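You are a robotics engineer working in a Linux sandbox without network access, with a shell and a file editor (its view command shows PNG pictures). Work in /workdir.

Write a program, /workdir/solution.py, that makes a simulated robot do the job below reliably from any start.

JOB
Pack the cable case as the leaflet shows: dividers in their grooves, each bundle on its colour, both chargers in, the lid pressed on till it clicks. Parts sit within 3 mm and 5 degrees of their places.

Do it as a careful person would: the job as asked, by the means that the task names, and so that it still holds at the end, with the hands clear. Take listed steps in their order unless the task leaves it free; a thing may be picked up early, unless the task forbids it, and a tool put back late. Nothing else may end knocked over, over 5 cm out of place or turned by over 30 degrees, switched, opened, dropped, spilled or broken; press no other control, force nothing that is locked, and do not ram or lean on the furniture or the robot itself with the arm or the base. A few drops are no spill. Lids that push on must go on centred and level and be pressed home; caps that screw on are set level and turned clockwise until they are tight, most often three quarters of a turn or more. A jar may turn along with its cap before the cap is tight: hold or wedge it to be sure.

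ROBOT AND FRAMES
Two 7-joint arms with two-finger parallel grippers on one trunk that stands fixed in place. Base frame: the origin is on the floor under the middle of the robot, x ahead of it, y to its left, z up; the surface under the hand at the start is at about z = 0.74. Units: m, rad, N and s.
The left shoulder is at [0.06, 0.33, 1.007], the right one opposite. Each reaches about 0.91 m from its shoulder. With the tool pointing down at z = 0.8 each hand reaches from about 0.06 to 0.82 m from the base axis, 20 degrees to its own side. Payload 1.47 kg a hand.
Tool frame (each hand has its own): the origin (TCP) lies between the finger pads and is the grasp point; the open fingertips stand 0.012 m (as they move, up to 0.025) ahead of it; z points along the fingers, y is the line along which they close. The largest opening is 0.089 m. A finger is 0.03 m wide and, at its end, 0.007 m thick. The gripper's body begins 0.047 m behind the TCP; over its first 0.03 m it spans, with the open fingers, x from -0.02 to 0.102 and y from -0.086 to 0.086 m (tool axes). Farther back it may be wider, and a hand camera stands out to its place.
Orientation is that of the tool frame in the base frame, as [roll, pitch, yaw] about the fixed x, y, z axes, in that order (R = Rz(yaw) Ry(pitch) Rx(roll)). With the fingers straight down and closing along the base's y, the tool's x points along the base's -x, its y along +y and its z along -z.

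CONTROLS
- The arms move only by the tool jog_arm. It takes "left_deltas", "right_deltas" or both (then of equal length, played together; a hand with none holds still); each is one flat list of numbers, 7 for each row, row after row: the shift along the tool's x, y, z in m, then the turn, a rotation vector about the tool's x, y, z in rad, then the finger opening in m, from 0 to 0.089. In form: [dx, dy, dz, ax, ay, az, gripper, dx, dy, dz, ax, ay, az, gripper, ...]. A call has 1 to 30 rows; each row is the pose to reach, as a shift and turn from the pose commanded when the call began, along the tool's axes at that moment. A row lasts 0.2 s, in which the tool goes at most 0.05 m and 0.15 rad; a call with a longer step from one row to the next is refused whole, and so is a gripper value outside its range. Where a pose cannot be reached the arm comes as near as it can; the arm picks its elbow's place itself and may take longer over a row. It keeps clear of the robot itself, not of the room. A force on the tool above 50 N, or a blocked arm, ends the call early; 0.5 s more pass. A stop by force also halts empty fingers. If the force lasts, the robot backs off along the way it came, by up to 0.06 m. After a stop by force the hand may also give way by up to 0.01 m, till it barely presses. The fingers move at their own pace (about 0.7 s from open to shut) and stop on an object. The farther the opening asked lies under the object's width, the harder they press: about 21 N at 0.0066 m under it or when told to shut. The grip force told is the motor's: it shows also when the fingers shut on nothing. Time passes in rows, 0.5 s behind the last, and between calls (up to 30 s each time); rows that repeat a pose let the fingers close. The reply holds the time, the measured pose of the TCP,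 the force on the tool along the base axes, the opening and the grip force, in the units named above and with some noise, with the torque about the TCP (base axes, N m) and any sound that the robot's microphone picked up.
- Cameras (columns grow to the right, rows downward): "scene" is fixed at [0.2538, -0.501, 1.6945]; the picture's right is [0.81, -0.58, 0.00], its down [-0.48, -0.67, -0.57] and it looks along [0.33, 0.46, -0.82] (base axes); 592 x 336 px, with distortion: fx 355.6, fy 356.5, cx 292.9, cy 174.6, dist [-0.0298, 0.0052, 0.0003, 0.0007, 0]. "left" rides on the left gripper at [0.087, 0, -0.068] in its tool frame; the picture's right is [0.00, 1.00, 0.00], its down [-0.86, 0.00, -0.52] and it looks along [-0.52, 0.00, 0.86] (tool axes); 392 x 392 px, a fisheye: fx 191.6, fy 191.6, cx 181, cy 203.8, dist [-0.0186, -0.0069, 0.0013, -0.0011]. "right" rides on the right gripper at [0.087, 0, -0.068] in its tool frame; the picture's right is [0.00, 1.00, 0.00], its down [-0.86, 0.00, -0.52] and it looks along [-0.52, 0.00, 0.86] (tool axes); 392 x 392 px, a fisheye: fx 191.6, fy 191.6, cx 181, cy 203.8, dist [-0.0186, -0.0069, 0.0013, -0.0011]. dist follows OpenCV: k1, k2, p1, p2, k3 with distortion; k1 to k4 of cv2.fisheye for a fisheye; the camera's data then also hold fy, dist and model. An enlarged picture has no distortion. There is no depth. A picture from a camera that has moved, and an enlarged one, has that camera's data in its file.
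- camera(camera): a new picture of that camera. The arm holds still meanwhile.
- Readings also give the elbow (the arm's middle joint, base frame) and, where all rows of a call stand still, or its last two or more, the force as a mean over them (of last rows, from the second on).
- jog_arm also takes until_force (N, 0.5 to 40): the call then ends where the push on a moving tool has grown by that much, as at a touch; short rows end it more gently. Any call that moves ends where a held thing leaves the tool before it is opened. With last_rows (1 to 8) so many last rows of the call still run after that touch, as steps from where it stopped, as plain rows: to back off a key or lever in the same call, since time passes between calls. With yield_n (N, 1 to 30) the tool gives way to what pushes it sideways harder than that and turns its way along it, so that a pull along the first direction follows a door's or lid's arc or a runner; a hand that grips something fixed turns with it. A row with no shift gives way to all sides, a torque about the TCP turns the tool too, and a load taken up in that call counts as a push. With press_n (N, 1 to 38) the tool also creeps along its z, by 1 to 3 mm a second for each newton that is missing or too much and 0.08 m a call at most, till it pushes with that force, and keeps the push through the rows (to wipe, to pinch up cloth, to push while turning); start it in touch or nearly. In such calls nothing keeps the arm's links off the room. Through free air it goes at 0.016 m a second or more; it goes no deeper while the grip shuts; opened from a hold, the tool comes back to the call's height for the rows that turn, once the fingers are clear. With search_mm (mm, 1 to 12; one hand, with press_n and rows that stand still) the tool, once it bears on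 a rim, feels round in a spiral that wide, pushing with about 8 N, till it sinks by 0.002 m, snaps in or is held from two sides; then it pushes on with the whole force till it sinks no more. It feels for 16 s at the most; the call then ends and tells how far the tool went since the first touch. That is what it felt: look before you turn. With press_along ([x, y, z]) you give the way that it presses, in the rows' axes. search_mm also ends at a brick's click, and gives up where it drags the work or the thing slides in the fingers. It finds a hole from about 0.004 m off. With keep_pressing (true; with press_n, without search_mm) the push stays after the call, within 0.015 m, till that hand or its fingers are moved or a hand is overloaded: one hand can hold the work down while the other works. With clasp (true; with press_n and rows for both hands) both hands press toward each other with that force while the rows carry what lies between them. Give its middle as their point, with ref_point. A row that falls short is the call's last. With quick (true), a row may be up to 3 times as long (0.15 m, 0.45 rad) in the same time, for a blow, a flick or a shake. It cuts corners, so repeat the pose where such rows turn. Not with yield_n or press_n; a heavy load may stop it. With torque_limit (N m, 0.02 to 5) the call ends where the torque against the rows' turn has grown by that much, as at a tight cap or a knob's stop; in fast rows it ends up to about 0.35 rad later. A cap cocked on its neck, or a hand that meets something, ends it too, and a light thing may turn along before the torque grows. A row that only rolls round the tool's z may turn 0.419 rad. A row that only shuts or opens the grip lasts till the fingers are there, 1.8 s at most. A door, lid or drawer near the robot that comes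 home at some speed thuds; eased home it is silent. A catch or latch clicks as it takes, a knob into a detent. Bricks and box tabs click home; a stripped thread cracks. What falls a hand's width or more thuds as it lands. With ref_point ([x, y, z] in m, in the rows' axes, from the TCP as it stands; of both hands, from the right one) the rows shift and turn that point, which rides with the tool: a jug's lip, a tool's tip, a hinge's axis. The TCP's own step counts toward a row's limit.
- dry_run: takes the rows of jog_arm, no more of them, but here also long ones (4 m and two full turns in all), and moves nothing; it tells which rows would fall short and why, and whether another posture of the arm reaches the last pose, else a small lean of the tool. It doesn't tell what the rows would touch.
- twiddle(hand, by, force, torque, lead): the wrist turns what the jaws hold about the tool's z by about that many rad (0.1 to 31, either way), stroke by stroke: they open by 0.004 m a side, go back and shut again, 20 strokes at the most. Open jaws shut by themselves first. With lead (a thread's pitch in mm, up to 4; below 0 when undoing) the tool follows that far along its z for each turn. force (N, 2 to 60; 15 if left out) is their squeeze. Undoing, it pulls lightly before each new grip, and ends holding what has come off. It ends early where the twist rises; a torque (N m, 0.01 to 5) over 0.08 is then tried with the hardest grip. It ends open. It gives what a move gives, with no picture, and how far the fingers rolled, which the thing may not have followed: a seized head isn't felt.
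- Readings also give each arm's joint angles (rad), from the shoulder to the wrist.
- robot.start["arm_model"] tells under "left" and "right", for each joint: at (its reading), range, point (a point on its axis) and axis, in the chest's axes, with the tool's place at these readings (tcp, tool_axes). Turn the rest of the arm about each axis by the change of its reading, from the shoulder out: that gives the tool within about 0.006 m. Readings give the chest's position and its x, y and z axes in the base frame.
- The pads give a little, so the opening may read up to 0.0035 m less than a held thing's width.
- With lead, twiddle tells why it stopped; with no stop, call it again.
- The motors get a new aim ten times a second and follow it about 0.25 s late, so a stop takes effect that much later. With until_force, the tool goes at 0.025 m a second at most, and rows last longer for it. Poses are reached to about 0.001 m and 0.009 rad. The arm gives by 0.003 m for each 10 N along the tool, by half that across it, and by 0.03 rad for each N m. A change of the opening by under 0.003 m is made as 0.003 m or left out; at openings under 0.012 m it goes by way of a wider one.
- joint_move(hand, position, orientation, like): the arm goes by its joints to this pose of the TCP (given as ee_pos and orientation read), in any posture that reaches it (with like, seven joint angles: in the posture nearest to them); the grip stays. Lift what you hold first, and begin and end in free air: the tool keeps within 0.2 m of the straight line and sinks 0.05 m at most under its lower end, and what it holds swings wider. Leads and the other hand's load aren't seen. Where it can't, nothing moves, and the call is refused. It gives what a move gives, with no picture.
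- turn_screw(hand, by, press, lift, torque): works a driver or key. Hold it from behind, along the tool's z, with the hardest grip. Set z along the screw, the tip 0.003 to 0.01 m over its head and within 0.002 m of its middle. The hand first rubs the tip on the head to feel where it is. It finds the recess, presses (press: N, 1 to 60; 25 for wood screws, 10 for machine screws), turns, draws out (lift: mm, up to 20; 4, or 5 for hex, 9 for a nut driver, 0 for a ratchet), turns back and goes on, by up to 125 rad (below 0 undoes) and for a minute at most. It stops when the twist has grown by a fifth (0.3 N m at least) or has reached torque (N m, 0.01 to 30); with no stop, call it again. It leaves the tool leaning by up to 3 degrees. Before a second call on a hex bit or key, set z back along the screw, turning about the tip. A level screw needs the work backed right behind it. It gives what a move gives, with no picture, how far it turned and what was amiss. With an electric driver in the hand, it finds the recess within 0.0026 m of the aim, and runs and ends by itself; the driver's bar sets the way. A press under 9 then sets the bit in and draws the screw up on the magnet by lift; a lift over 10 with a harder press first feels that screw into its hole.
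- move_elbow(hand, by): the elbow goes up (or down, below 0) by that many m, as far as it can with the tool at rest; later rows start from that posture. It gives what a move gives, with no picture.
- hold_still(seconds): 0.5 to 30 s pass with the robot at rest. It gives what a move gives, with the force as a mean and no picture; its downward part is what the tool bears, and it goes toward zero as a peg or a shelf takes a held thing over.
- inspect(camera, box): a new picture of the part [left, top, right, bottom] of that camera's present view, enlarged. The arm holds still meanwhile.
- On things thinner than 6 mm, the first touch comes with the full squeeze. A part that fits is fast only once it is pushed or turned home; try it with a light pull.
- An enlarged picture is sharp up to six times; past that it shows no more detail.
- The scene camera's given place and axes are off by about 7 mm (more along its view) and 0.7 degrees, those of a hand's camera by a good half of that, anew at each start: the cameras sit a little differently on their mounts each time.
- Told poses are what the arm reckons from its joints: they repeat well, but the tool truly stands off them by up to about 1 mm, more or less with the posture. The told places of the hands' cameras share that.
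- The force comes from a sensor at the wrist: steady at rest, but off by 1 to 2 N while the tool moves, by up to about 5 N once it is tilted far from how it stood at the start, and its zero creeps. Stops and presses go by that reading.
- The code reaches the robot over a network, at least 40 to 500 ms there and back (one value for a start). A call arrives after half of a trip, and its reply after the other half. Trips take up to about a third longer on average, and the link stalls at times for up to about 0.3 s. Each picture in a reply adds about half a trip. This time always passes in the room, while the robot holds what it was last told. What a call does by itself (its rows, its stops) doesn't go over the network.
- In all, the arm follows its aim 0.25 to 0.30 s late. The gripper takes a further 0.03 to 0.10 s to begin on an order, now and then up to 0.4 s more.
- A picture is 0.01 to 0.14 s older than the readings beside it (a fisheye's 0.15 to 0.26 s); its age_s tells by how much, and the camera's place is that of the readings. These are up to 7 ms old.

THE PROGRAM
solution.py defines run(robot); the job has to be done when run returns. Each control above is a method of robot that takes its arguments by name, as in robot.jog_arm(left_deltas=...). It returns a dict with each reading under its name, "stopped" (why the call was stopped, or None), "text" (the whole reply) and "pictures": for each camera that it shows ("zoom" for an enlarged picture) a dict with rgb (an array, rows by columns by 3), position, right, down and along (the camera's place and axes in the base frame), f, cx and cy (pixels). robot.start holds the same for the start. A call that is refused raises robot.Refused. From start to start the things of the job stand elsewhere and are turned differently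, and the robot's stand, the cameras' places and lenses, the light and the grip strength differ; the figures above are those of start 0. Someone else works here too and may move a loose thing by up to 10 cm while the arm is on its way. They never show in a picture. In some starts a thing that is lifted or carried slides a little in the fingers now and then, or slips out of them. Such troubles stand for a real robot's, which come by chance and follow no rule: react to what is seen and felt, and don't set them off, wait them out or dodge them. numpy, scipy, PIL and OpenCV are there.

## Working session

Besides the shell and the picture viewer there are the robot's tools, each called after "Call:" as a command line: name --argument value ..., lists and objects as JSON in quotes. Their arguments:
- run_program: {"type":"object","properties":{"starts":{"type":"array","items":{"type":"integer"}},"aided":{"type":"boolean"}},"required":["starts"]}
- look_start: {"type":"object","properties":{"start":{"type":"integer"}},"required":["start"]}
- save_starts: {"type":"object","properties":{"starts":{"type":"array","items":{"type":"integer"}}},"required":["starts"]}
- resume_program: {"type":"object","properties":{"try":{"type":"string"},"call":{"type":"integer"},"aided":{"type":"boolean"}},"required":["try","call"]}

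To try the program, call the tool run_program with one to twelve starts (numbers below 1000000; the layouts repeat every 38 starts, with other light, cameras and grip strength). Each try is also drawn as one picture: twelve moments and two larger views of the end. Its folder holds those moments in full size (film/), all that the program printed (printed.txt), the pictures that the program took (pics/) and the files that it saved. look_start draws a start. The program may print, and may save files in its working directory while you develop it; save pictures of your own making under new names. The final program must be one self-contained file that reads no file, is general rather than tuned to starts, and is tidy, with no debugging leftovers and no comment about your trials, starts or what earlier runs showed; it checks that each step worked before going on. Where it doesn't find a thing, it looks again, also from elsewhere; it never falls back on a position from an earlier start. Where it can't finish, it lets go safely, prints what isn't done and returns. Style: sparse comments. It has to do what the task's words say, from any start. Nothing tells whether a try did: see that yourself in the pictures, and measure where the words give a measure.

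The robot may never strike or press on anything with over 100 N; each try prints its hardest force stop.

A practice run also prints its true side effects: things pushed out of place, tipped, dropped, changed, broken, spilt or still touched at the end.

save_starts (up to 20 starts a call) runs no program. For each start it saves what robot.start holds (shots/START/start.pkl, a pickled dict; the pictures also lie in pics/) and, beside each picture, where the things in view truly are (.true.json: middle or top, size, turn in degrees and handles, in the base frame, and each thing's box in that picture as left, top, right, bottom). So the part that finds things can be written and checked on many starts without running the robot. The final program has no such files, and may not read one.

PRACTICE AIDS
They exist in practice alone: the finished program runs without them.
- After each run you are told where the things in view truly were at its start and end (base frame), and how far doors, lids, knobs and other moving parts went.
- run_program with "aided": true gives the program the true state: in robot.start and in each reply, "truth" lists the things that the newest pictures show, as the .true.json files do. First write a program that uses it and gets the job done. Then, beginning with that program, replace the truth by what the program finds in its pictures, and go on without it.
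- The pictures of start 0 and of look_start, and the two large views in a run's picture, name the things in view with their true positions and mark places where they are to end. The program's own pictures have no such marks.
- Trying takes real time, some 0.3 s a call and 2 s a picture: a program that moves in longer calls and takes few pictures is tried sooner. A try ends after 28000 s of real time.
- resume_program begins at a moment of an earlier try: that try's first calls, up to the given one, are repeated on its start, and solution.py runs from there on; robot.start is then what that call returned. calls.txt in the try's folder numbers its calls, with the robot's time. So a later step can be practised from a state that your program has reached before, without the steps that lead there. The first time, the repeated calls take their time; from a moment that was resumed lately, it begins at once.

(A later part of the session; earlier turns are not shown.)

```bash
cd /workdir; cat src/p_job.py src/q_pack.py
```

```text
# The work place.

LOOKOUTS = np.array([(0.05, -0.275), (-0.08, -0.24), (0.15, -0.22), (0.15, 0), (-0.13, 0), (0.08, 0.31), (-0.06, 0.3),
                     (0.12, 0.42), (-0.21, -0.17), (-0.21, 0.17)])
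ROLLS = (0, 4, -4, 8, -8, 12, -12, 17, -17)
HALF_TURNS = (np.eye(4), turn(z=np.pi))


@dataclass
class Jaws:
    """The opening to come with, the readings of a good grip, and by how much the fingers may land early."""

    gap: float
    least: float
    most: float
    slack: float = 0.0

    def hold(self, opening):
        return self.least < opening < self.most


@dataclass
class Grasp:
    """How a thing is taken: hold is the tool's pose in its frame, seat its goal in the case's frame."""

    thing: np.ndarray
    hold: np.ndarray
    seat: np.ndarray
    jaws: Jaws
    arm: Arm = None

    @property
    def tool(self):
        return self.thing @ self.hold

    @property
    def approach(self):
        return backed(self.tool, 0.04)

    @property
    def carried(self):
        return self.arm.tool @ inv(self.hold)


def pinches(spot, yaws, leans, rolls=(0,), width=0.0):
    """Holds at a spot, the best first."""
    pairs = sorted(itertools.product(leans, rolls), key=lambda pair: leans.index(pair[0]) + abs(pair[1]) / 3)
    return [pinch(spot, yaw, lean * DEG, roll * DEG, width) for lean, roll in pairs for yaw in yaws]


def touches(spot):
    return pinches(spot, np.arange(4) * np.pi / 2, (0, 10, 20, 30))


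def first(options):
    return next((option for option in options if option is not None), None)


class Bench:
    """Looking, reaching and gripping at the work place."""

    def __init__(self, robot):
        self.robot = robot
        self.arms = [Arm(robot, side, self.has_room) for side in ("left", "right")]
        self.case = self.origin = self.grasp = None
        self.outline, self.cross_walls = case_outline(), CROSS_WALLS
        self.setbacks, self.fallen, self.width = 0, False, 0.0
        self.known, self.blocked, self.views = [], [], []

    def nearest(self, point):
        return sorted(self.arms, key=lambda arm: norm(arm.shoulder - point))

    def use(self, arm):
        """Sends the other arm home."""
        for other in self.arms:
            if other is not arm and distance(other.aim, other.home) > 0.01:
                other.travel(other.home)
        self.case = level((*self.case[:2, 3], arm.height), yaw_of(self.case))

    def has_room(self, points):
        """Whether points are clear of the leaflet and the wall."""
        if self.origin is None:
            return True
        x, y, z = apply(inv(self.origin), points).T
        return (x < 0.273 + 0.55 * z).all() and (y < 0.54).all()

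    def inspect(self, point, away, radius=None, steps=((0, 0, 0),), arm=None):
        """The arm that looked at a point from above, and its view after each of the steps to the side."""
        for arm, lean in itertools.product([arm] if arm else self.nearest(point), (11, 21, 31, 41, 51, 1, -9)):
            poses = [shift(*side) @ arm.vantage(point, away, lean * DEG) for side in steps]
            if arm.reaches(*poses):
                self.use(arm)
                arm.gap, views = 0.0, []
                for pose in poses:
                    arm.travel(pose)
                    views.append(arm.look(point, radius) if radius else arm.look())
                return arm, views
        raise OutOfReach("a place could not be looked at")

    def is_over_case(self, pose, margin):
        return (np.abs(place_of(inv(self.case) @ pose)[:2]) < (0.07 + margin, 0.155 + margin)).all()

    def meets_case(self, tool, gap):
        """Whether open fingers would stand in one of the case's walls."""
        finger = np.mgrid[-15:16:5, 0:14:6.5, -14:23:12].reshape(3, -1).T * MM + (0, gap / 2, 0)
        x, y, z = apply(inv(self.case) @ tool, np.vstack([finger, finger * (1, -1, 1)])).T
        in_wall = (np.abs(x) > 0.063) | (np.abs(y[:, None] - self.cross_walls).min(1) < 4 * MM)
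        return (in_wall & (np.abs(x) < 0.072) & (np.abs(y) < 0.157) & (z < RIM)).any()

    def beside(self, chart):
        """The cells that lie beside the work place."""
        x, y, _ = np.moveaxis(apply(inv(self.origin), chart.points), -1, 0)
        return (x > 0.268) | (y < -0.388) | (y > 0.535)

    def off_limits(self, chart):
        """The cells beside the work place and those of the case or, after a setback, of known parts of it."""
        if self.setbacks and self.is_over_case(chart.pose, 0.045):
            return np.any([self.beside(chart), *(chart.covered_by(apply(self.case, part)) for part in self.known)], 0)
        return self.beside(chart) | over_case(chart, self.case)

    def survey(self, expected, height, pitch):
        """Yields a chart from one lookout after another; after a setback the first shows the case."""
        lookouts = sorted(LOOKOUTS, key=lambda lookout: norm(lookout - expected))
        for spot in [self.case] * (self.setbacks > 0) + [self.origin @ shift(x, y) for x, y in lookouts]:
            with suppress(OutOfReach):
                arm, (view,) = self.inspect(place_of(spot), 0.27)
                yield Chart(view, raised(spot, arm.height - spot[2, 3] + height), 0.27, 0.28, pitch)

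    def stereo(self, point, radius, across=None):
        """Two views of a point from places that lie apart along a direction, by default side by side."""
        outward = turn(z=self.nearest(point)[0].bearing(shift(*point)))
        across = outward[:3, 1] if across is None else across
        steps = np.outer(np.array([0.045, -0.045]) - 0.015 * (across @ outward[:3, 0]), across)
        self.views = self.inspect(point, 0.175, radius, steps)[1]
        return self.views

    def clutter(self, tool, gap):
        """How uneven the last two views are where the open fingers would come down."""
        spots = [tool @ shift(0, side * (gap / 2 + 0.006), 0.015) for side in (1, -1)]
        return max(np.log(Chart(view, spot, 0.017, 0.008, MM).rgb + 20).std((0, 1)).mean()
                   for view in self.views for spot in spots)

    def free_places(self):
        """Yields poses on the bare table in front of the board."""
        view = self.inspect(apply(self.origin, (-0.15, 0, 0)), 0.27)[1][0]
        for y in (0, 0.06, -0.06, 0.12, -0.12, 0.18, -0.18):
            spot = self.origin @ shift(-0.15, y, TABLE - self.origin[2, 3]) @ turn(z=np.pi / 2)
            chart = Chart(view, spot, 0.08, 0.045, 3 * MM)
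            if chart.seen.mean() > 0.8 and is_wood(chart.rgb[chart.seen]).mean() > 0.99:
                yield from (spot @ turn(z=yaw * DEG) for yaw in (0, 180, 25, -25, 155, -155))

    def find_case(self, arm):
        for x, y in ((0, 0), (-0.05, 0.1), (-0.05, -0.1)):
            if self.grasp:
                arm.rise(0.04)
                view = arm.look()
            else:
                view = self.inspect(apply(self.origin, (x, y, 0)), 0.29, arm=arm)[1][0]
            rough = spot_case(view, arm.height)
            if rough is not None and (case := fit_case(view, rough, self.outline, 14 * MM)) is not None:
                self.case = case
                return
        raise Setback("the case was not found")

    def hover(self, arm, pose_on_case):
        """Goes to a pose over the case, wherever that now stands, and returns the view from there."""
        for _ in range(4):
            if not arm.reaches(self.case @ pose_on_case):
                raise Setback("the case is out of reach")
            (arm.carry if self.grasp else arm.travel)(self.case @ pose_on_case)
            view = arm.look()
            before, case = self.case, fit_case(view, self.case, self.outline, 7 * MM)
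            if case is None:
                self.find_case(arm)
                continue
            self.case = case
            if distance(before, case) < 4 * MM:
                return view
        raise Setback("the case could not be sighted")

    def prepare(self):
        views = [arm.view(arm.picture) for arm in self.arms]
        for arm in self.arms:
            arm.swing(arm.home)
        looks = itertools.chain(views, (arm.look() for arm in self.arms))
        self.case = first(spot_case(view, self.arms[0].height) for view in looks)
        if self.case is None:
            raise Setback("the case was not found")
        self.origin = self.case
        for arm in self.arms:
            self.persist(self.calibrate, arm)
        self.origin = self.case

    def calibrate(self, arm):
        """Finds the case's height by touch, then the camera's mount from several views of the case."""
        self.use(arm)
        arm.gap, arm.mount = 0.0, arm.told_mount
        outward = np.r_[(place_of(self.case) - arm.shoulder)[:2], 0]
        stations = [level(place_of(self.case) - outward * max(0, 1 - reach / norm(outward)) + (0, 0, 0.15),
                          arm.bearing(self.case)) for reach in (0.62, 0.58, 0.54, 0.5)]
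        views = []
        for side, twist in ((0.08, 0), (0, -2), (0, 0), (0, 2), (-0.08, 0)):
            stands = [station @ shift(y=side) @ hand(twist) for station in stations]
            arm.travel(next(filter(arm.reaches, stands), stands[-1]))
            views.append(arm.look())
        for view in views[2:] + views[:2]:
            if (pose := spot_case(view, arm.height)) is not None:
                break
        else:
            raise Setback("the case was not found")
        self.case = pose = slide_to_edges(view, pose, self.outline, 14 * MM, 0.07, 2 * MM)
        floors = [pinch(pose @ shift(-0.01, LANES[colour], FLOOR)) for colour in (3, 2, 1, 4, 0)]
        floor = next(filter(arm.reaches, floors), floors[-1])
        arm.travel(raised(floor, 0.045))
        if not arm.feel(raised(floor, 0.012), pace=4 * MM) or arm.feel(raised(floor, -0.012)):
            raise Setback("the case's floor was not felt")
        height = apply(arm.tool, (0, 0, finger_length(0) - 0.6 * MM))[2] - FLOOR
        views.append(arm.look())
        arm.rise(0.03)
        spread = (10 * MM, 10 * MM, 0.2 * MM, 0.001, 0.001, 0.03)
        reaches = np.array([9, 7, 5, 3, 2, 1.5, 1, 1]) * MM
        pose, mount, share = fit(views, raised(pose, height - pose[2, 3]), self.outline, spread, reaches,
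                                 (5 * MM,) * 3 + (0.008,) * 3)
        if share < 0.6:
            raise Setback("the views of the case disagree")
        arm.mount, arm.height, self.case = arm.mount @ mount, height, level((*pose[:2, 3], height), yaw_of(pose))

    def suits(self, arm, grasp):
        """Whether an arm can both take a thing and seat it, with a grip that has not just failed."""
        tips = grasp.tool @ shift(z=finger_length(0))
        if any(distance(tips, tried) < 0.011 and abs(tips[:3, 1] @ tried[:3, 1]) > 0.9 for tried in self.blocked):
            return False
        return (arm.reaches(grasp.tool, spare=6 * MM) and arm.reaches(grasp.approach)
                and arm.reaches(self.case @ grasp.seat @ grasp.hold, spare=0.03))

    def plan(self, grasps):
        """The first of the grasps that suits an arm, or None."""
        return first(replace(grasp, arm=arm) for grasp in grasps
                     for arm in self.nearest(place_of(grasp.thing)) if self.suits(arm, grasp))

    def take(self, grasp, sight=None):
        """Takes a thing. sight(arm, pose) gives its pose as seen from just above it, or None."""
        arm, jaws = grasp.arm, grasp.jaws
        self.use(arm)
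        self.blocked.append(grasp.tool @ shift(z=finger_length(0)))
        arm.gap = jaws.gap
        for _ in range(3):
            if not arm.reaches(grasp.tool, grasp.approach):
                raise Blocked("it lies out of reach")
            arm.travel(grasp.approach)
            if (seen := sight(arm, grasp.thing) if sight else grasp.thing) is None:
                raise Blocked("it is no longer where it was")
            grasp.thing = seen
            if distance(arm.aim, grasp.approach) < 5 * MM:
                break
        else:
            raise Blocked("it could not be sighted")
        arm.move(grasp.approach)
        if not arm.feel(grasp.tool, force=4, pace=2.5 * MM):
            early = distance(arm.tool, grasp.tool)
            arm.move(backed(arm.tool, MM))
            if early > jaws.slack:
                arm.move(grasp.approach)
                raise Blocked("the fingers met something")
            grasp.thing = arm.aim @ inv(grasp.hold)
        arm.grip(0.0)
        self.width = arm.opening
        if not jaws.hold(self.width):
            arm.grip(jaws.gap)
            raise Blocked(f"the grip read {self.width:.4f} m")
        self.grasp = grasp
        arm.move(backed(grasp.tool, 0.012), backed(grasp.tool, 0.045), pace=0.012)
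        if not jaws.hold(arm.opening):
            raise Blocked("it slipped while it was lifted")
        self.blocked.clear()

    def release(self, gap):
        self.grasp.arm.grip(gap)
        self.grasp = None

    def put_down(self, place):
        arm, goal = self.grasp.arm, place @ self.grasp.hold
        arm.carry(raised(goal, 0.025))
        arm.feel(raised(goal, -4 * MM), pace=1.5 * MM)
        self.release(self.grasp.jaws.gap)
        arm.move(backed(arm.aim, 0.05), pace=0.015)

    def set_aside(self, thing, holds, jaws, places, sight=None):
        """Moves a thing to one of the places, and returns that."""
        places = list(itertools.islice(places, 6))
        holds = sorted(holds, key=lambda hold: self.meets_case(thing @ hold, jaws.gap))
        grasp = self.plan(Grasp(thing, hold, inv(self.case) @ place, jaws) for hold in holds for place in places)
        if grasp is None:
            raise Setback("it lies out of reach")
        place = self.case @ grasp.seat
        self.take(grasp, sight)
        self.put_down(place)
        return place

    def fish(self, expected, find_boxes, jaws, spots):
        """Takes a thing that lies askew by one of the spots along it and lays it on the bare table.

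        Returns the pose of its middle there, with y across the grip.
        """
        lump = first(measure_lump(self.stereo(place_of(box), 0.09), place_of(box), find_boxes)
                     for chart in self.survey(expected, 0.025, 1.3 * MM) for box in find_boxes(chart))
        if lump is None:
            raise Setback("it was not found")
        holds = [hold for x in spots for hold in pinches(shift(x, 0, -0.008), (0, np.pi), (0, 10, 20), ROLLS[:5], 0.03)]
        return self.set_aside(lump, holds, jaws, (raised(place, 0.012) for place in self.free_places()))

    def meeting(self, grasps):
        """A thing's pose in mid-air at which two arms can hold it, each from its own side, or None."""
        def awkwardness(pose):
            return max((pose @ grasp.hold)[:3, 2] @ (-0.3, np.sign(grasp.arm.shoulder[1]), 0.8) for grasp in grasps)

        angles = np.arange(0, 360, 15) * DEG
        poses = [level((0.41, 0, TABLE + 0.15), yaw) @ turn(x=roll) for yaw in angles for roll in angles]
        return first(pose for pose in sorted(poses, key=awkwardness)[:16] if all(
< truncated lines 322-559 >
...m, pose):
            points = apply(pose, [tip, FAR[colour], (0, 0, 0.014)])
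            view = arm.look(points[2], 0.072)
            if (trace := trace_bundle(view, colour, points[2], self.off_limits)) is None:
                return None
            seen = bundle_pose(colour, at_height(view, trace[0], points[0, 2]), at_height(view, trace[2], points[1, 2]), pose)
            return seen if distance(seen, pose) < 6 * MM else None

        def confirm(arm, pose):
            centre = apply(pose, (0, 0, 0.014))
            chart = Chart(arm.look(centre, 0.072), shift(*centre), 0.1, 0.1, 0.7 * MM)
            return first(pose for _, box in bundle_blobs(chart, colour, self.off_limits(chart))
                         if distance(box, chart.pose) < 0.011 and abs(box[:3, 0] @ pose[:3, 0]) > 0.97)

        def boxes(chart, shortest=35 * MM):
            return (box for _, box in bundle_blobs(chart, colour, self.off_limits(chart), shortest))

        charts = self.survey((0.08, 0.31), 16 * MM, 1.3 * MM) if self.setbacks % 3 < 2 else ()
        bundle = first(self.examine_bundle(colour, place_of(box)) for chart in charts for box in boxes(chart, 75 * MM))
        if bundle is None:
            bundle = self.examine_bundle(colour, place_of(self.fish((0.08, 0.31), boxes, COIL_ASKEW, (0, 0.025, -0.025))))
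        for _ in range(4):
            if bundle is None:
                raise Setback(f"the {COLOURS[colour]} bundle was not made out")
            if tilt_of(bundle) < 45 * DEG and (grasp := self.plan(by_plug(bundle))):
                self.take(grasp, sight)
                return grasp
            places = list(itertools.islice((place for place in self.free_places() if self.plan(by_plug(place))), 6))
            topside = shift(z=0.014) @ turn(x=-roll_of(bundle)) @ shift(z=-0.014)
            pairs = ((Grasp(bundle, topside @ pinch(shift(giving, 0, 0.006), np.pi * (giving < 0), 0, 0, 0.03),
                            inv(self.case) @ spot @ inv(topside), COIL),
                      Grasp(place, pinch(shift(taking, 0, 0.006), np.pi * (taking < 0), 0, 0, 0.03),
                            inv(self.case) @ place, COIL))
                     for giving, taking in ((0.036, -0.022), (-0.024, 0.034)) for spot in places[:2] for place in places)
            if tilt_of(bundle) > 45 * DEG and (grasp := self.turn_over(pairs, confirm)):
                self.put_down(place := grasp.thing)
            else:
                holds = [topside @ hold for x in (0.0055, 0.034, -0.024)
                         for hold in pinches(shift(x, 0, 0.007), (0, np.pi), (0, 10, 20, 30), ROLLS)]
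                place = self.set_aside(bundle, holds, WAIST, (place @ inv(topside) for place in places), confirm)
            bundle = self.examine_bundle(colour, apply(place, (0, 0, 0.014)))
        raise Setback("the bundle does not come to lie well")

    def lower_bundle(self, grasp, colour):
        arm, tip = grasp.arm, TIPS[colour]
        beside = np.clip(LANES[colour] + 0.092 * np.sign(arm.shoulder[1]), -0.15, 0.22)
        arm.carry(self.case @ shift(0, beside, RIM + 0.014) @ grasp.hold)
        carried = grasp.carried
        view = arm.look(apply(carried, (0, 0, 0.015)), 0.068)
        chart = Chart(view, carried @ shift(z=0.015), 0.08, 0.04, 0.7 * MM)
        blob, _ = next(bundle_blobs(chart, colour, ~chart.within(carried, 0.075, 0.032)), (None, None))
        if blob is None:
            raise Setback("the bundle was not seen in the fingers")
        seen = bundle_pose(colour, apply(carried, tip), chart.middle(blob & (chart.x > 2 * MM)))
        note('bundle', change_of(inv(carried) @ seen)[[0, 1, 5]] * 1000)
        hold = inv(seen) @ arm.tool
        corner, back = apply(hold, [(-0.015, 0, 0.025), (-0.015, 0, 0.008)])
        squeeze = corner[1] - np.clip(corner[1], -0.8 * MM, 0.8 * MM)
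        goal = (grasp.seat @ shift(0.015 + np.clip(-0.063 - back[0], 0, 2 * MM), 0, 0.5 * MM)
                @ turn(z=squeeze / 0.063) @ shift(-0.015) @ hold)
        self.hover(arm, raised(goal, 0.046))
        self.probe(arm, lambda offset: [self.case @ shift(*offset, z) @ goal for z in (0.036, 0.009)],
                   np.array([(0, 0), (0.8, 0), (0.5, 0.8), (0.5, -0.8), (1.6, 0)]) * MM)
        arm.feel(raised(arm.aim, -0.009), force=6)
        self.release(arm.opening + 2.6 * MM)
        arm.rise(0.016, pace=4 * MM)
        arm.gap = 0.03
        arm.rise(0.03)

    def centre_bundle(self, colour):
        """Looks at a bundle in its lane and, where it is rolled or off its place, corrects that with the fingertips."""
        seat = shift(0, LANES[colour], FLOOR)
        for leeway in np.array([1.8, 1.8, 2, 2, 2.2, 2.4, 2.6]) * MM:
            if (error := self.examine_lane(colour)) is None:
                raise Setback("the bundle is not in its lane")
            middle, yaw, roll = apply(error, (0, 0, 0.015)) * (1, 1, 0), yaw_of(error), roll_of(error)
            loop = apply(error, FAR[colour])
            note('lane', colour, np.r_[middle[:2] * 1000, yaw / DEG, roll / DEG].round(1))
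            if abs(roll) > 7 * DEG:
                spot = shift(loop[0] + 0.013, np.clip(loop[1] + 0.009 * np.sign(roll), -0.007, 0.007),
                             STRANDS[colour, int(roll < 0)])
                arm, _ = self.poke(pinches(seat @ spot, (0,), (20, 30)), 4, beyond=0.6 * MM)
            elif norm(middle) > leeway or abs(yaw) > 3.8 * DEG:
                spot = shift(loop[0] - 0.007, np.clip(loop[1], -3 * MM, 3 * MM), 0.023)
                arm, _ = self.poke(pinches(seat @ spot, (0, np.pi), (0, 8)), 3, gap=0.01)
                home = self.case @ seat @ turn(z=-yaw) @ shift(*-middle) @ inv(self.case @ seat)
                arm.drag(home @ arm.aim, 4)
            else:
                return
            arm.rise(0.035)
        raise Setback("the bundle does not stay on its place")

    def seat_charger(self, pocket):
        seat = shift(0, BAY, FLOOR) @ HALF_TURNS[pocket] @ shift(-0.0393)
        if self.setbacks:
            self.find_case(self.nearest(place_of(self.case))[0])
        if not (self.setbacks and self.is_seated(raised(seat, CHARGER_TOP))):
            self.lower_charger(self.take_charger(seat))
            if not self.is_seated(raised(seat, CHARGER_TOP)):
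                raise Setback("the charger is not down in its pocket")
        self.known = [apply(seat, CHARGER + 3 * MM * np.sign(CHARGER))]

    def take_charger(self, seat):
        def holds(leans, rolls=(0,), x=0.001):
            return pinches(shift(x, 0, 0.012), (0, np.pi), leans, rolls, 0.036)

        def plan(charger, leans=(0, 10, 20)):
            return self.plan(Grasp(charger, hold, seat, SIDES) for hold in holds(leans))

        def examine(centre):
            return measure_charger(self.stereo(centre, 0.06), centre, self.off_limits)

        def sight(arm, pose):
            view = arm.look(apply(pose, (0, 0, 0.012)), 0.05)
            return refine(view, pose, charger_outline, 7 * MM, (3 * MM, 3 * MM, MM, 0.03, 0.03, 0.05), 0.6)

        def boxes(chart, leeway=8 * MM):
            return charger_blobs(chart, self.off_limits(chart), leeway)

        charts = self.survey((0.05, -0.275), 16 * MM, 1.5 * MM) if self.setbacks % 3 < 2 else ()
        charger = first(examine(place_of(box)) for chart in charts for box in boxes(chart, 0))
        if charger is None:
            place = self.fish((0.05, -0.275), boxes, BODY_ASKEW, (0, 0.012, -0.012))
            if self.width < CHARGER_TOP + 4 * MM:
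                place = self.topple(place)
            charger = examine(place_of(place))
        for _ in range(3):
            if charger is None:
                raise Setback("the charger was not made out")
            if grasp := plan(charger):
                self.take(grasp, sight)
                return grasp
            askew = [hold for x in (0.001, 0.016, -0.014) for hold in holds((0, 10, 20, 30), ROLLS, x)]
            places = (place for place in self.free_places() if plan(place, (0,)))
            charger = examine(apply(self.set_aside(charger, askew, SIDES_ASKEW, places, sight), (0, 0, 0.016)))
        raise Setback("the charger does not come to lie well")

    def topple(self, place):
        """Pushes over a charger that stands on edge. Returns where it falls."""
        for arm, way, lean in itertools.product(self.nearest(place_of(place)), HALF_TURNS, (0, 15 * DEG, 30 * DEG)):
            forward = np.sign(place[0, 1]) * -place[:3, 1]
            start, end = (shift(*forward * length) @ pinch(raised(place @ way, 0.014), 0, lean) for length in (-0.034, 0))
            if arm.reaches(start, end):
                self.use(arm)
                arm.gap = 0.0
                arm.travel(raised(start, 0.03))
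                if arm.feel(start, pace=2.5 * MM):
                    arm.feel(end, force=6, pace=2.5 * MM)
                arm.rise(0.04)
                return shift(*forward * 0.03) @ place
        raise Setback("the charger lies out of reach")

    def lower_charger(self, grasp):
        arm = grasp.arm
        self.hover(arm, raised(grasp.seat @ grasp.hold, 0.04))
        view = arm.look(apply(grasp.carried, (0, 0, 0.012)), 0.045)
        seen = refine(view, grasp.carried, charger_outline, 2 * MM, HELD, 0.5)
        if seen is None:
            raise Setback("the charger was not seen in the fingers")
        grasp.hold = inv(seen) @ arm.tool
        goal = self.case @ grasp.seat @ grasp.hold
        arm.move(raised(goal, 0.036))
        arm.feel(raised(goal, 0.021), pace=3 * MM)
        offsets = np.array([(0, 0), (0, 0.6), (0, -0.6), (0.8, 0), (-0.8, 0), (0.8, 1), (-0.8, -1), (0.8, -1), (-0.8, 1)])
        self.probe(arm, lambda offset: [shift(*offset, z) @ goal for z in (0.02, 3 * MM)], offsets * MM)
        arm.feel(raised(arm.aim, -7 * MM), force=4)
        width = arm.opening
        for slack in (1.7, 2.0, 2.3):
            arm.grip(0.0)
            arm.grip(width + slack * MM)
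            if arm.squeeze < 1.5:
                break
        self.grasp = None
        arm.rise(0.016, pace=3 * MM)
        arm.gap = 0.046
        arm.rise(0.03)

    def take_lid(self):
        seat, handle = shift(z=RIM) @ turn(z=np.pi / 2), shift(z=LID_TOP + 2 * MM)

        def plan(lid, leans=(10, 0, 20, 30)):
            ways = [way for way in HALF_TURNS if lid[:3, 0] @ (self.case @ seat @ way)[:3, 0] > -0.1]
            return self.plan(Grasp(lid @ end, hold, seat @ way @ end, HANDLE)
                             for hold in pinches(handle, (0,), leans) for end in HALF_TURNS for way in ways)

        def sight(arm, pose):
            view = arm.look()
            seen = refine(view, raised(pose, arm.height - pose[2, 3]), lid_outline, 10 * MM, LYING, 0.5)
            return seen if seen is not None and fit([view], seen, lid_ends, (0,) * 6, [1.5 * MM])[2] > 0.25 else None

        if self.setbacks:
            with suppress(Setback):
                self.find_case(self.nearest(place_of(self.case))[0])
        for _ in range(3):
            lid = first(spot_lid(chart, self.beside(chart) | over_case(chart, self.case), self.case)
                        for chart in self.survey((0.15, 0), 20 * MM, 2 * MM))
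            if lid is None:
                raise Setback("the lid was not found")
            lies_flat = lid[2, 3] < self.case[2, 3] + 2 * MM
            if lies_flat and (grasp := plan(lid)):
                self.take(grasp, sight)
                return grasp
            way = turn(z=np.sign(lid[:3, 0] @ self.case[:3, 1]) * np.pi / 2)
            places = (self.origin @ shift(0.166, y) @ way for y in (0, 0.11, -0.11, 0.16, -0.16))
            self.set_aside(lid, pinches(handle, (0, np.pi), (10, 0, 20, 30, 40), ROLLS), HANDLE_ASKEW,
                           (place for place in places if plan(place, (10, 20))), sight if lies_flat else None)
        raise Setback("the lid does not come to lie well")

    def fit_lid(self):
        """Hooks the lid over one corner of the case, lays it down and presses. Returns whether it clicked."""
        grasp = self.take_lid()
        arm = grasp.arm
        arm.move(raised(grasp.tool, 0.012))
        seen = refine(arm.look(), grasp.carried, lid_outline, 2 * MM, (3 * MM, MM, MM, 0.05, 0.01, 0.01), 0.45)
        if seen is None:
            raise Setback("the lid was not seen in the fingers")
        grasp.hold = inv(seen) @ arm.tool

        def pose(sunk, tilt, gap):
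            corner = grasp.seat @ shift(*LID_HALF + gap, -sunk)
            return corner @ turn(-3 * DEG * tilt, 1.2 * DEG * tilt) @ shift(*-LID_HALF) @ grasp.hold

        self.hover(arm, pose(-0.025, 0, 0))
        depth = 4.5 * MM
        self.probe(arm, lambda gap: [self.case @ pose(sunk, 1, gap) for sunk in (-4 * MM, depth)], (2.5 * MM, 4 * MM))
        self.probe(arm, lambda gap: [self.case @ pose(depth, tilt, gap) for tilt in (1, 0)],
                   np.array([-1.2, -2, -3]) * MM, force=4)
        top = arm.aim
        for travel in (0.012, 0.02, 0.028):
            arm.feel(raised(top, -travel), force=35, pace=2 * MM)
            if clicked := arm.heard_click():
                break
        arm.follow([arm.tool])
        self.release(HANDLE.gap)
        arm.rise(0.06)
        return clicked

    def press_lid(self):
        for y in (0.06, -0.06, 0.12, -0.12):
            arm, _ = self.poke(touches(shift(0, y, RIM + 4 * MM)), 36, beyond=0.012)
            clicked = arm.heard_click()
            arm.rise(0.07)
            if clicked:
                return
        raise Setback("the lid did not click")

    def review(self):
        """Where something has fallen, it may have shifted the bundles."""
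        if self.fallen:
            for colour in range(5):
                self.persist(self.lay_bundle, colour, True)
        self.known, self.fallen = [], False

    def pack_dividers(self):
        for groove in reversed(range(4)):
            self.persist(self.set_divider, groove)
        self.outline, self.fallen = case_outline(range(4), patches=False), False

    def pack_bundles(self):
        for colour in reversed(range(5)):
            self.persist(self.lay_bundle, colour)
        self.review()

    def pack_chargers(self):
        for pocket in range(2):
            self.persist(self.seat_charger, pocket)
        self.review()

    def close_lid(self):
        if not self.persist(self.fit_lid):
            self.persist(self.press_lid, tries=2)

    def pack(self):
        steps = {"finding the case": self.prepare, "the dividers": self.pack_dividers, "the bundles": self.pack_bundles,
                 "the chargers": self.pack_chargers, "the lid": self.close_lid}
        for done, action in enumerate(steps.values()):
            try:
                action()
            except (Setback, self.robot.Refused) as trouble:
                print(f"Not done: {', '.join(list(steps)[done:])} ({trouble}).")
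                break
        for arm in self.arms:
            with suppress(Setback, self.robot.Refused):
                arm.travel(arm.home)
```

```bash
cd /workdir; sed -n 318,410p src/p_job.py; sed -n 1,158p src/q_pack.py
```

```text
        angles = np.arange(0, 360, 15) * DEG
        poses = [level((0.41, 0, TABLE + 0.15), yaw) @ turn(x=roll) for yaw in angles for roll in angles]
        return first(pose for pose in sorted(poses, key=awkwardness)[:16] if all(
            grasp.arm.posture(pose @ grasp.hold @ shift(z=-back)) is not None for grasp in grasps for back in (0, 0.1)
        ))

    def turn_over(self, pairs, sight=None):
        """Takes a thing by one grasp of a pair and passes it to the other hand. Returns that hand's grasp, or None."""
        for pair, arms in itertools.product(pairs, itertools.permutations(self.arms)):
            giving, taking = (replace(grasp, arm=arm) for grasp, arm in zip(pair, arms))
            if all(map(self.suits, arms, pair)) and (meeting := self.meeting((giving, taking))) is not None:
                break
        else:
            return None
        giver, taker = arms
        self.take(giving, sight)
        giver.carry(aloft(self.case @ giving.seat @ giving.hold, TABLE + 0.175))
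        giver.swing(meeting @ giving.hold)
        taker.gap = taking.jaws.gap + 0.01
        taker.swing(meeting @ taking.hold @ shift(z=-0.1))
        taker.move(meeting @ taking.hold @ shift(z=-0.04))
        if taker.feel(meeting @ taking.hold, force=4, pace=2.5 * MM):
            taker.grip(0.0)
        passed = taker.gap == 0 and taking.jaws.hold(taker.opening)
        self.grasp, idle = (taking, giving) if passed else (giving, taking)
        idle.arm.grip(idle.jaws.gap)
        idle.arm.move(idle.arm.aim @ shift(z=-0.1), pace=0.015)
        idle.arm.swing(idle.arm.home)
        self.grasp.arm.swing(aloft(taking.tool if passed else self.case @ giving.seat @ giving.hold, TABLE + 0.175))
        if not passed:
            raise Setback("the other hand missed it")
        return taking

    def poke(self, poses, force, gap=0.0, beyond=4 * MM):
        """Brings the tool down on the case to the handiest of the poses. Returns the arm and how far above it rests."""
        def effort(option):
            return norm(change_of(inv(option[0].aim) @ option[1]) * (10, 10, 10, 1, 1, 1))

        options = sorted(itertools.product(self.arms, [self.case @ pose for pose in poses]), key=effort)
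        if (option := first(option for option in options if option[0].reaches(option[1]))) is None:
            raise Setback("the case is out of reach")
        arm, goal = option
        self.use(arm)
        arm.gap = gap
        arm.travel(raised(goal, 0.028))
        if arm.feel(raised(goal, 0.005), force, pace=2.5 * MM):
            arm.feel(raised(goal, -beyond - force * 0.4 * MM), force)
        return arm, arm.tool[2, 3] - goal[2, 3] + 0.6 * MM

    def is_seated(self, top):
        """Presses on a part, to feel whether its top is where it should be."""
        arm, height = self.poke(touches(top), 7)
        arm.rise(0.035)
        note('poke', round(height * 1000, 1))
        return abs(height) < 2 * MM

    def probe(self, arm, stroke, offsets, force=3.0):
        """Tries stroke(offset), a pose above an opening and one in it, until the way is free."""
        for offset in offsets:
            above, inside = stroke(offset)
            arm.move(above, pace=6 * MM)
            if arm.feel(inside, force):
                return offset
        arm.move(above, pace=6 * MM)
        raise Setback("it did not go in")

    def recover(self):
        """Puts what is held back where it came from and raises the hands."""
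        if (grasp := self.grasp) and grasp.arm.opening < 1.2 * MM:
            self.fallen = True
        elif grasp:
            with suppress(Setback):
                self.put_down(grasp.thing)
            grasp.arm.grip(grasp.jaws.gap)
        self.grasp = None
        for arm in self.arms:
            with suppress(Setback):
                arm.move(aloft(arm.aim), pace=0.01)

    def persist(self, action, *arguments, tries=15):
        self.blocked = []
        for self.setbacks in range(tries):
            try:
                return action(*arguments)
            except (Setback, self.robot.Refused, ValueError, IndexError, cv2.error) as trouble:
                print(f"{action.__name__}: {trouble}")
                self.recover()
                if not isinstance(trouble, Blocked):
                    self.blocked.clear()
        raise Setback(f"given up after {tries} tries")


# The job.

HELD = (3 * MM, 0.5 * MM, 1.5 * MM, 0.004, 0.03, 0.01)
FACES = Jaws(0.016, 0.0015, 0.0045)
EDGES, EDGES_ASKEW = Jaws(0.042, 0.026, 0.034), Jaws(0.042, 0.0015, 0.034, slack=0.011)
PLUG, WAIST, COIL = Jaws(0.021, 0.0095, 0.013), Jaws(0.038, 0.015, 0.033), Jaws(0.048, 0.015, 0.036)
COIL_ASKEW, BODY_ASKEW = Jaws(0.052, 0.006, 0.04, slack=0.02), Jaws(0.06, 0.018, 0.056, slack=0.018)
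SIDES, SIDES_ASKEW = Jaws(0.046, 0.034, 0.038), Jaws(0.052, 0.034, 0.043)
HANDLE, HANDLE_ASKEW = Jaws(0.034, 0.014, 0.018), Jaws(0.046, 0.014, 0.023, slack=0.025)


class Packer(Bench):
    """The steps of the leaflet."""

    def set_divider(self, groove):
        seat = shift(0, GROOVES[groove], FLOOR)
        if self.setbacks:
            self.find_case(self.nearest(place_of(self.case))[0])
        if not (self.setbacks and self.is_seated(raised(seat, DIVIDER_TOP))):
            self.insert_divider(self.take_divider(seat))
            if not self.is_seated(raised(seat, DIVIDER_TOP)):
                raise Setback("the divider is not down in its grooves")
        self.outline, self.cross_walls = case_outline(range(groove, 4)), np.r_[CROSS_WALLS, GROOVES[groove:]]

    def examine_divider(self, box):
        with suppress(OutOfReach):
            divider = measure_divider(self.stereo(place_of(box), 0.1, box[:3, 1]), box, self.beside)
            if divider is not None and not is_wall(inv(self.case) @ divider, self.cross_walls, 6 * MM):
                return divider
        return None

    def loose_dividers(self):
        """Yields the dividers that lie on the case, then those that stand on the board, then the others."""
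        for chart in self.survey((0.05, -0.275), 34 * MM, MM):
            blobs = list(divider_blobs(chart, self.beside(chart)))
            if self.is_over_case(chart.pose, 0):
                yield from (self.examine_divider(box) for box, _, _ in blobs if self.is_over_case(box, 0.025)
                            and not is_wall(inv(self.case) @ box, 0.95 * self.cross_walls, 16 * MM))
            else:
                blobs = [blob for blob in blobs if not self.is_over_case(blob[0], 0.008)]
                yield from (pose for pose in standing_dividers(chart, blobs) if (inv(self.origin) @ pose)[0, 3] > -0.07)
                yield from (self.examine_divider(box) for box, _, _ in blobs)

    def take_divider(self, seat):
        def sight(arm, pose):
            return sight_divider(arm.look(apply(pose, (0.03, 0, DIVIDER_TOP)), 0.06), pose, 10 * MM)

        for divider in self.loose_dividers():
            if divider is None:
                continue
            if tilt_of(divider) > 40 * DEG:
                return self.pick_up_divider(divider, seat)
            if grasp := self.plan(Grasp(divider @ end, hold, seat @ way, FACES)
                                  for hold in pinches(shift(-0.004, 0, 0.013), (0,), (15, 22, 8, 30, 0))
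                                  for end in HALF_TURNS for way in HALF_TURNS):
                self.take(grasp, sight)
                return grasp
        raise Setback("no divider was found")

    def pick_up_divider(self, divider, seat):
        """Lays a fallen divider across the charger bay, where one hand can take it deep by its edges and hold
        it out to the other."""
        def by_edges(x, yaw, lean=0, roll=0):
            return pinch(shift(x * MM, 0, -0.01), yaw, lean * DEG, roll * DEG, DIVIDER_TOP)

        plate = divider @ inv(upright_of(divider))
        flatter = turn(x=np.clip(roll_of(plate), -20 * DEG, 20 * DEG) - roll_of(plate))
        spots = sorted(range(-60, 61, 10), key=lambda x: self.clutter(plate @ by_edges(x, 0), EDGES.gap) + abs(x) / 500)
        holds = [flatter @ by_edges(*how) for how in itertools.product(spots, (0, np.pi), (0, 10), (0, 5, -5))]
        shelf = self.case @ level((0, -0.103, RIM + 1.7 * MM), np.pi / 2)
        shelf = self.set_aside(plate, holds, EDGES_ASKEW, (shelf @ way for way in HALF_TURNS))
        places = [*itertools.islice(self.free_places(), 4), self.origin @ level((-0.15, 0, -8 * MM), np.pi / 2)]
        if (divider := self.examine_divider(shelf)) is not None and tilt_of(divider) > 85 * DEG:
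            plate = divider @ inv(upright_of(divider))
            ends = [plate @ end for end in HALF_TURNS if not self.meets_case(plate @ end @ by_edges(-48, np.pi), 0.04)]
            pairs = ((Grasp(end @ upright, inv(upright) @ by_edges(-48, np.pi), inv(self.case) @ end @ upright, EDGES),
                      Grasp(place, pinch(shift(0.006, 0, 0.013), 0, 15 * DEG), seat @ way, FACES))
                     for place, end, upright, way in itertools.product(places, ends, UPRIGHTS, HALF_TURNS))
            if grasp := self.turn_over(pairs):
                return grasp
        raise Setback("the fallen divider could not be stood up")

    def insert_divider(self, grasp):
        """Puts the end under the camera into its groove, swings the other end in and lowers both."""
        arm, slope, depth = grasp.arm, 4.5 * DEG, 5.5 * MM

        def pose(sunk, tilt, along, side=0.0, swing=0.0):
            corner = self.case @ grasp.seat @ shift(DIVIDER_END + along, side, RIM - FLOOR - sunk)
            return corner @ turn(z=-swing / (2 * DIVIDER_END)) @ turn(y=tilt) @ shift(-DIVIDER_END) @ grasp.hold

        self.hover(arm, inv(self.case) @ pose(-0.012, slope, 0))
        view = arm.look(apply(grasp.carried, (0.045, 0, DIVIDER_TOP)), 0.04)
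        if (seen := sight_divider(view, grasp.carried, 8 * MM)) is None:
            raise Setback("the divider was not seen in the fingers")
        seen = fit([view], seen, divider_outline, (0.2 * MM, MM, 0, 0.002, 0, 0.01), np.array([1.5, 1, 0.8]) * MM)[0]
        grasp.hold, unloaded = inv(seen) @ arm.tool, arm.support
        side = self.probe(arm, lambda side: [pose(sunk, slope, -1.2 * MM, side) for sunk in (-3 * MM, depth)],
                          np.array([0, 0.5, -0.5, 0.1, 1, -1, -0.2, 1.5, -1.5]) * MM)
        tilt = 3.3 * DEG
        for attempt, swing in enumerate(np.array([0, 0.9, -0.9, 1.8, -1.8, 0.9, -0.9, 2.7, -2.7]) * MM):
            along = min(0.2 + 0.25 * attempt, 1.2) * MM
            arm.follow([pose(depth, tilt, along, side, swing)])
            if arm.support < unloaded + 2 and arm.feel(pose(depth, 0, along, side, swing), force=2.5):
                if arm.support < unloaded + 1.2:
                    break
            tilt = tilt_of(arm.aim @ inv(grasp.hold)) + (arm.support - unloaded - 2.5) * 0.15 * DEG
        else:
            raise Setback("the divider did not find its second groove")
        floor = raised(arm.aim, depth - (RIM - FLOOR))
        arm.feel(raised(floor, 4 * MM), force=6, pace=2.5 * MM)
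        arm.feel(raised(floor, -3 * MM), force=6)
        self.release(0.014)
        arm.rise(0.046)

    def lay_bundle(self, colour, laid=False):
        self.known = [rectangle(-0.06, 0.06, LANES[colour] - 0.018, LANES[colour] + 0.018, FLOOR)]
        if self.setbacks:
            self.find_case(self.nearest(place_of(self.case))[0])
        if not (laid or self.setbacks) or self.examine_lane(colour) is None:
            self.lower_bundle(self.take_bundle(colour), colour)
        self.centre_bundle(colour)

    def examine_lane(self, colour):
        seat, views = shift(0, LANES[colour], FLOOR), []
        middle = apply(seat, (-0.003, 0, 0.018))
        self.use(arm := self.nearest(apply(self.case, middle))[0])
        arm.gap = 0.0
        above = inv(self.case) @ arm.vantage(apply(self.case, middle), 0.15, 11 * DEG)
        self.hover(arm, shift(y=0.033) @ above)
        views.append(arm.look(apply(self.case, middle), 0.066))
        arm.move(self.case @ shift(y=-0.033) @ above)
        views.append(arm.look(apply(self.case, middle), 0.066))
        return bundle_in_lane(views, self.case @ seat, colour)

    def examine_bundle(self, colour, centre):
        """A last grip that met the plug's flat sides tells that the bundle lies on its side."""
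        return measure_bundle(self.stereo(centre, 0.08), colour, centre, self.off_limits, 5 * MM < self.width < 9 * MM)

    def take_bundle(self, colour):
        seat, tip = shift(0, LANES[colour], FLOOR), TIPS[colour]

        def by_plug(bundle):
            """Only the fingers' lower corners take the plug, so that they fit into the lane."""
            for lean in np.array([30, 25, 35, 20, 40]) * DEG:
                corner = tip[0] - 0.7 * MM + 0.02 * (lean - 30 * DEG)
                hold = pinch(shift(corner + 0.015 * np.cos(lean), 0.85 * tip[1], tip[2] - 5.9 * MM), 0, lean)
                yield Grasp(bundle, hold, seat, PLUG)

        def sight(arm, pose):
            points = apply(pose, [tip, FAR[colour], (0, 0, 0.014)])
            view = arm.look(points[2], 0.072)
            if (trace := trace_bundle(view, colour, points[2], self.off_limits)) is None:
                return None
            seen = bundle_pose(colour, at_height(view, trace[0], points[0, 2]), at_height(view, trace[2], points[1, 2]), pose)
            return seen if distance(seen, pose) < 6 * MM else None
```

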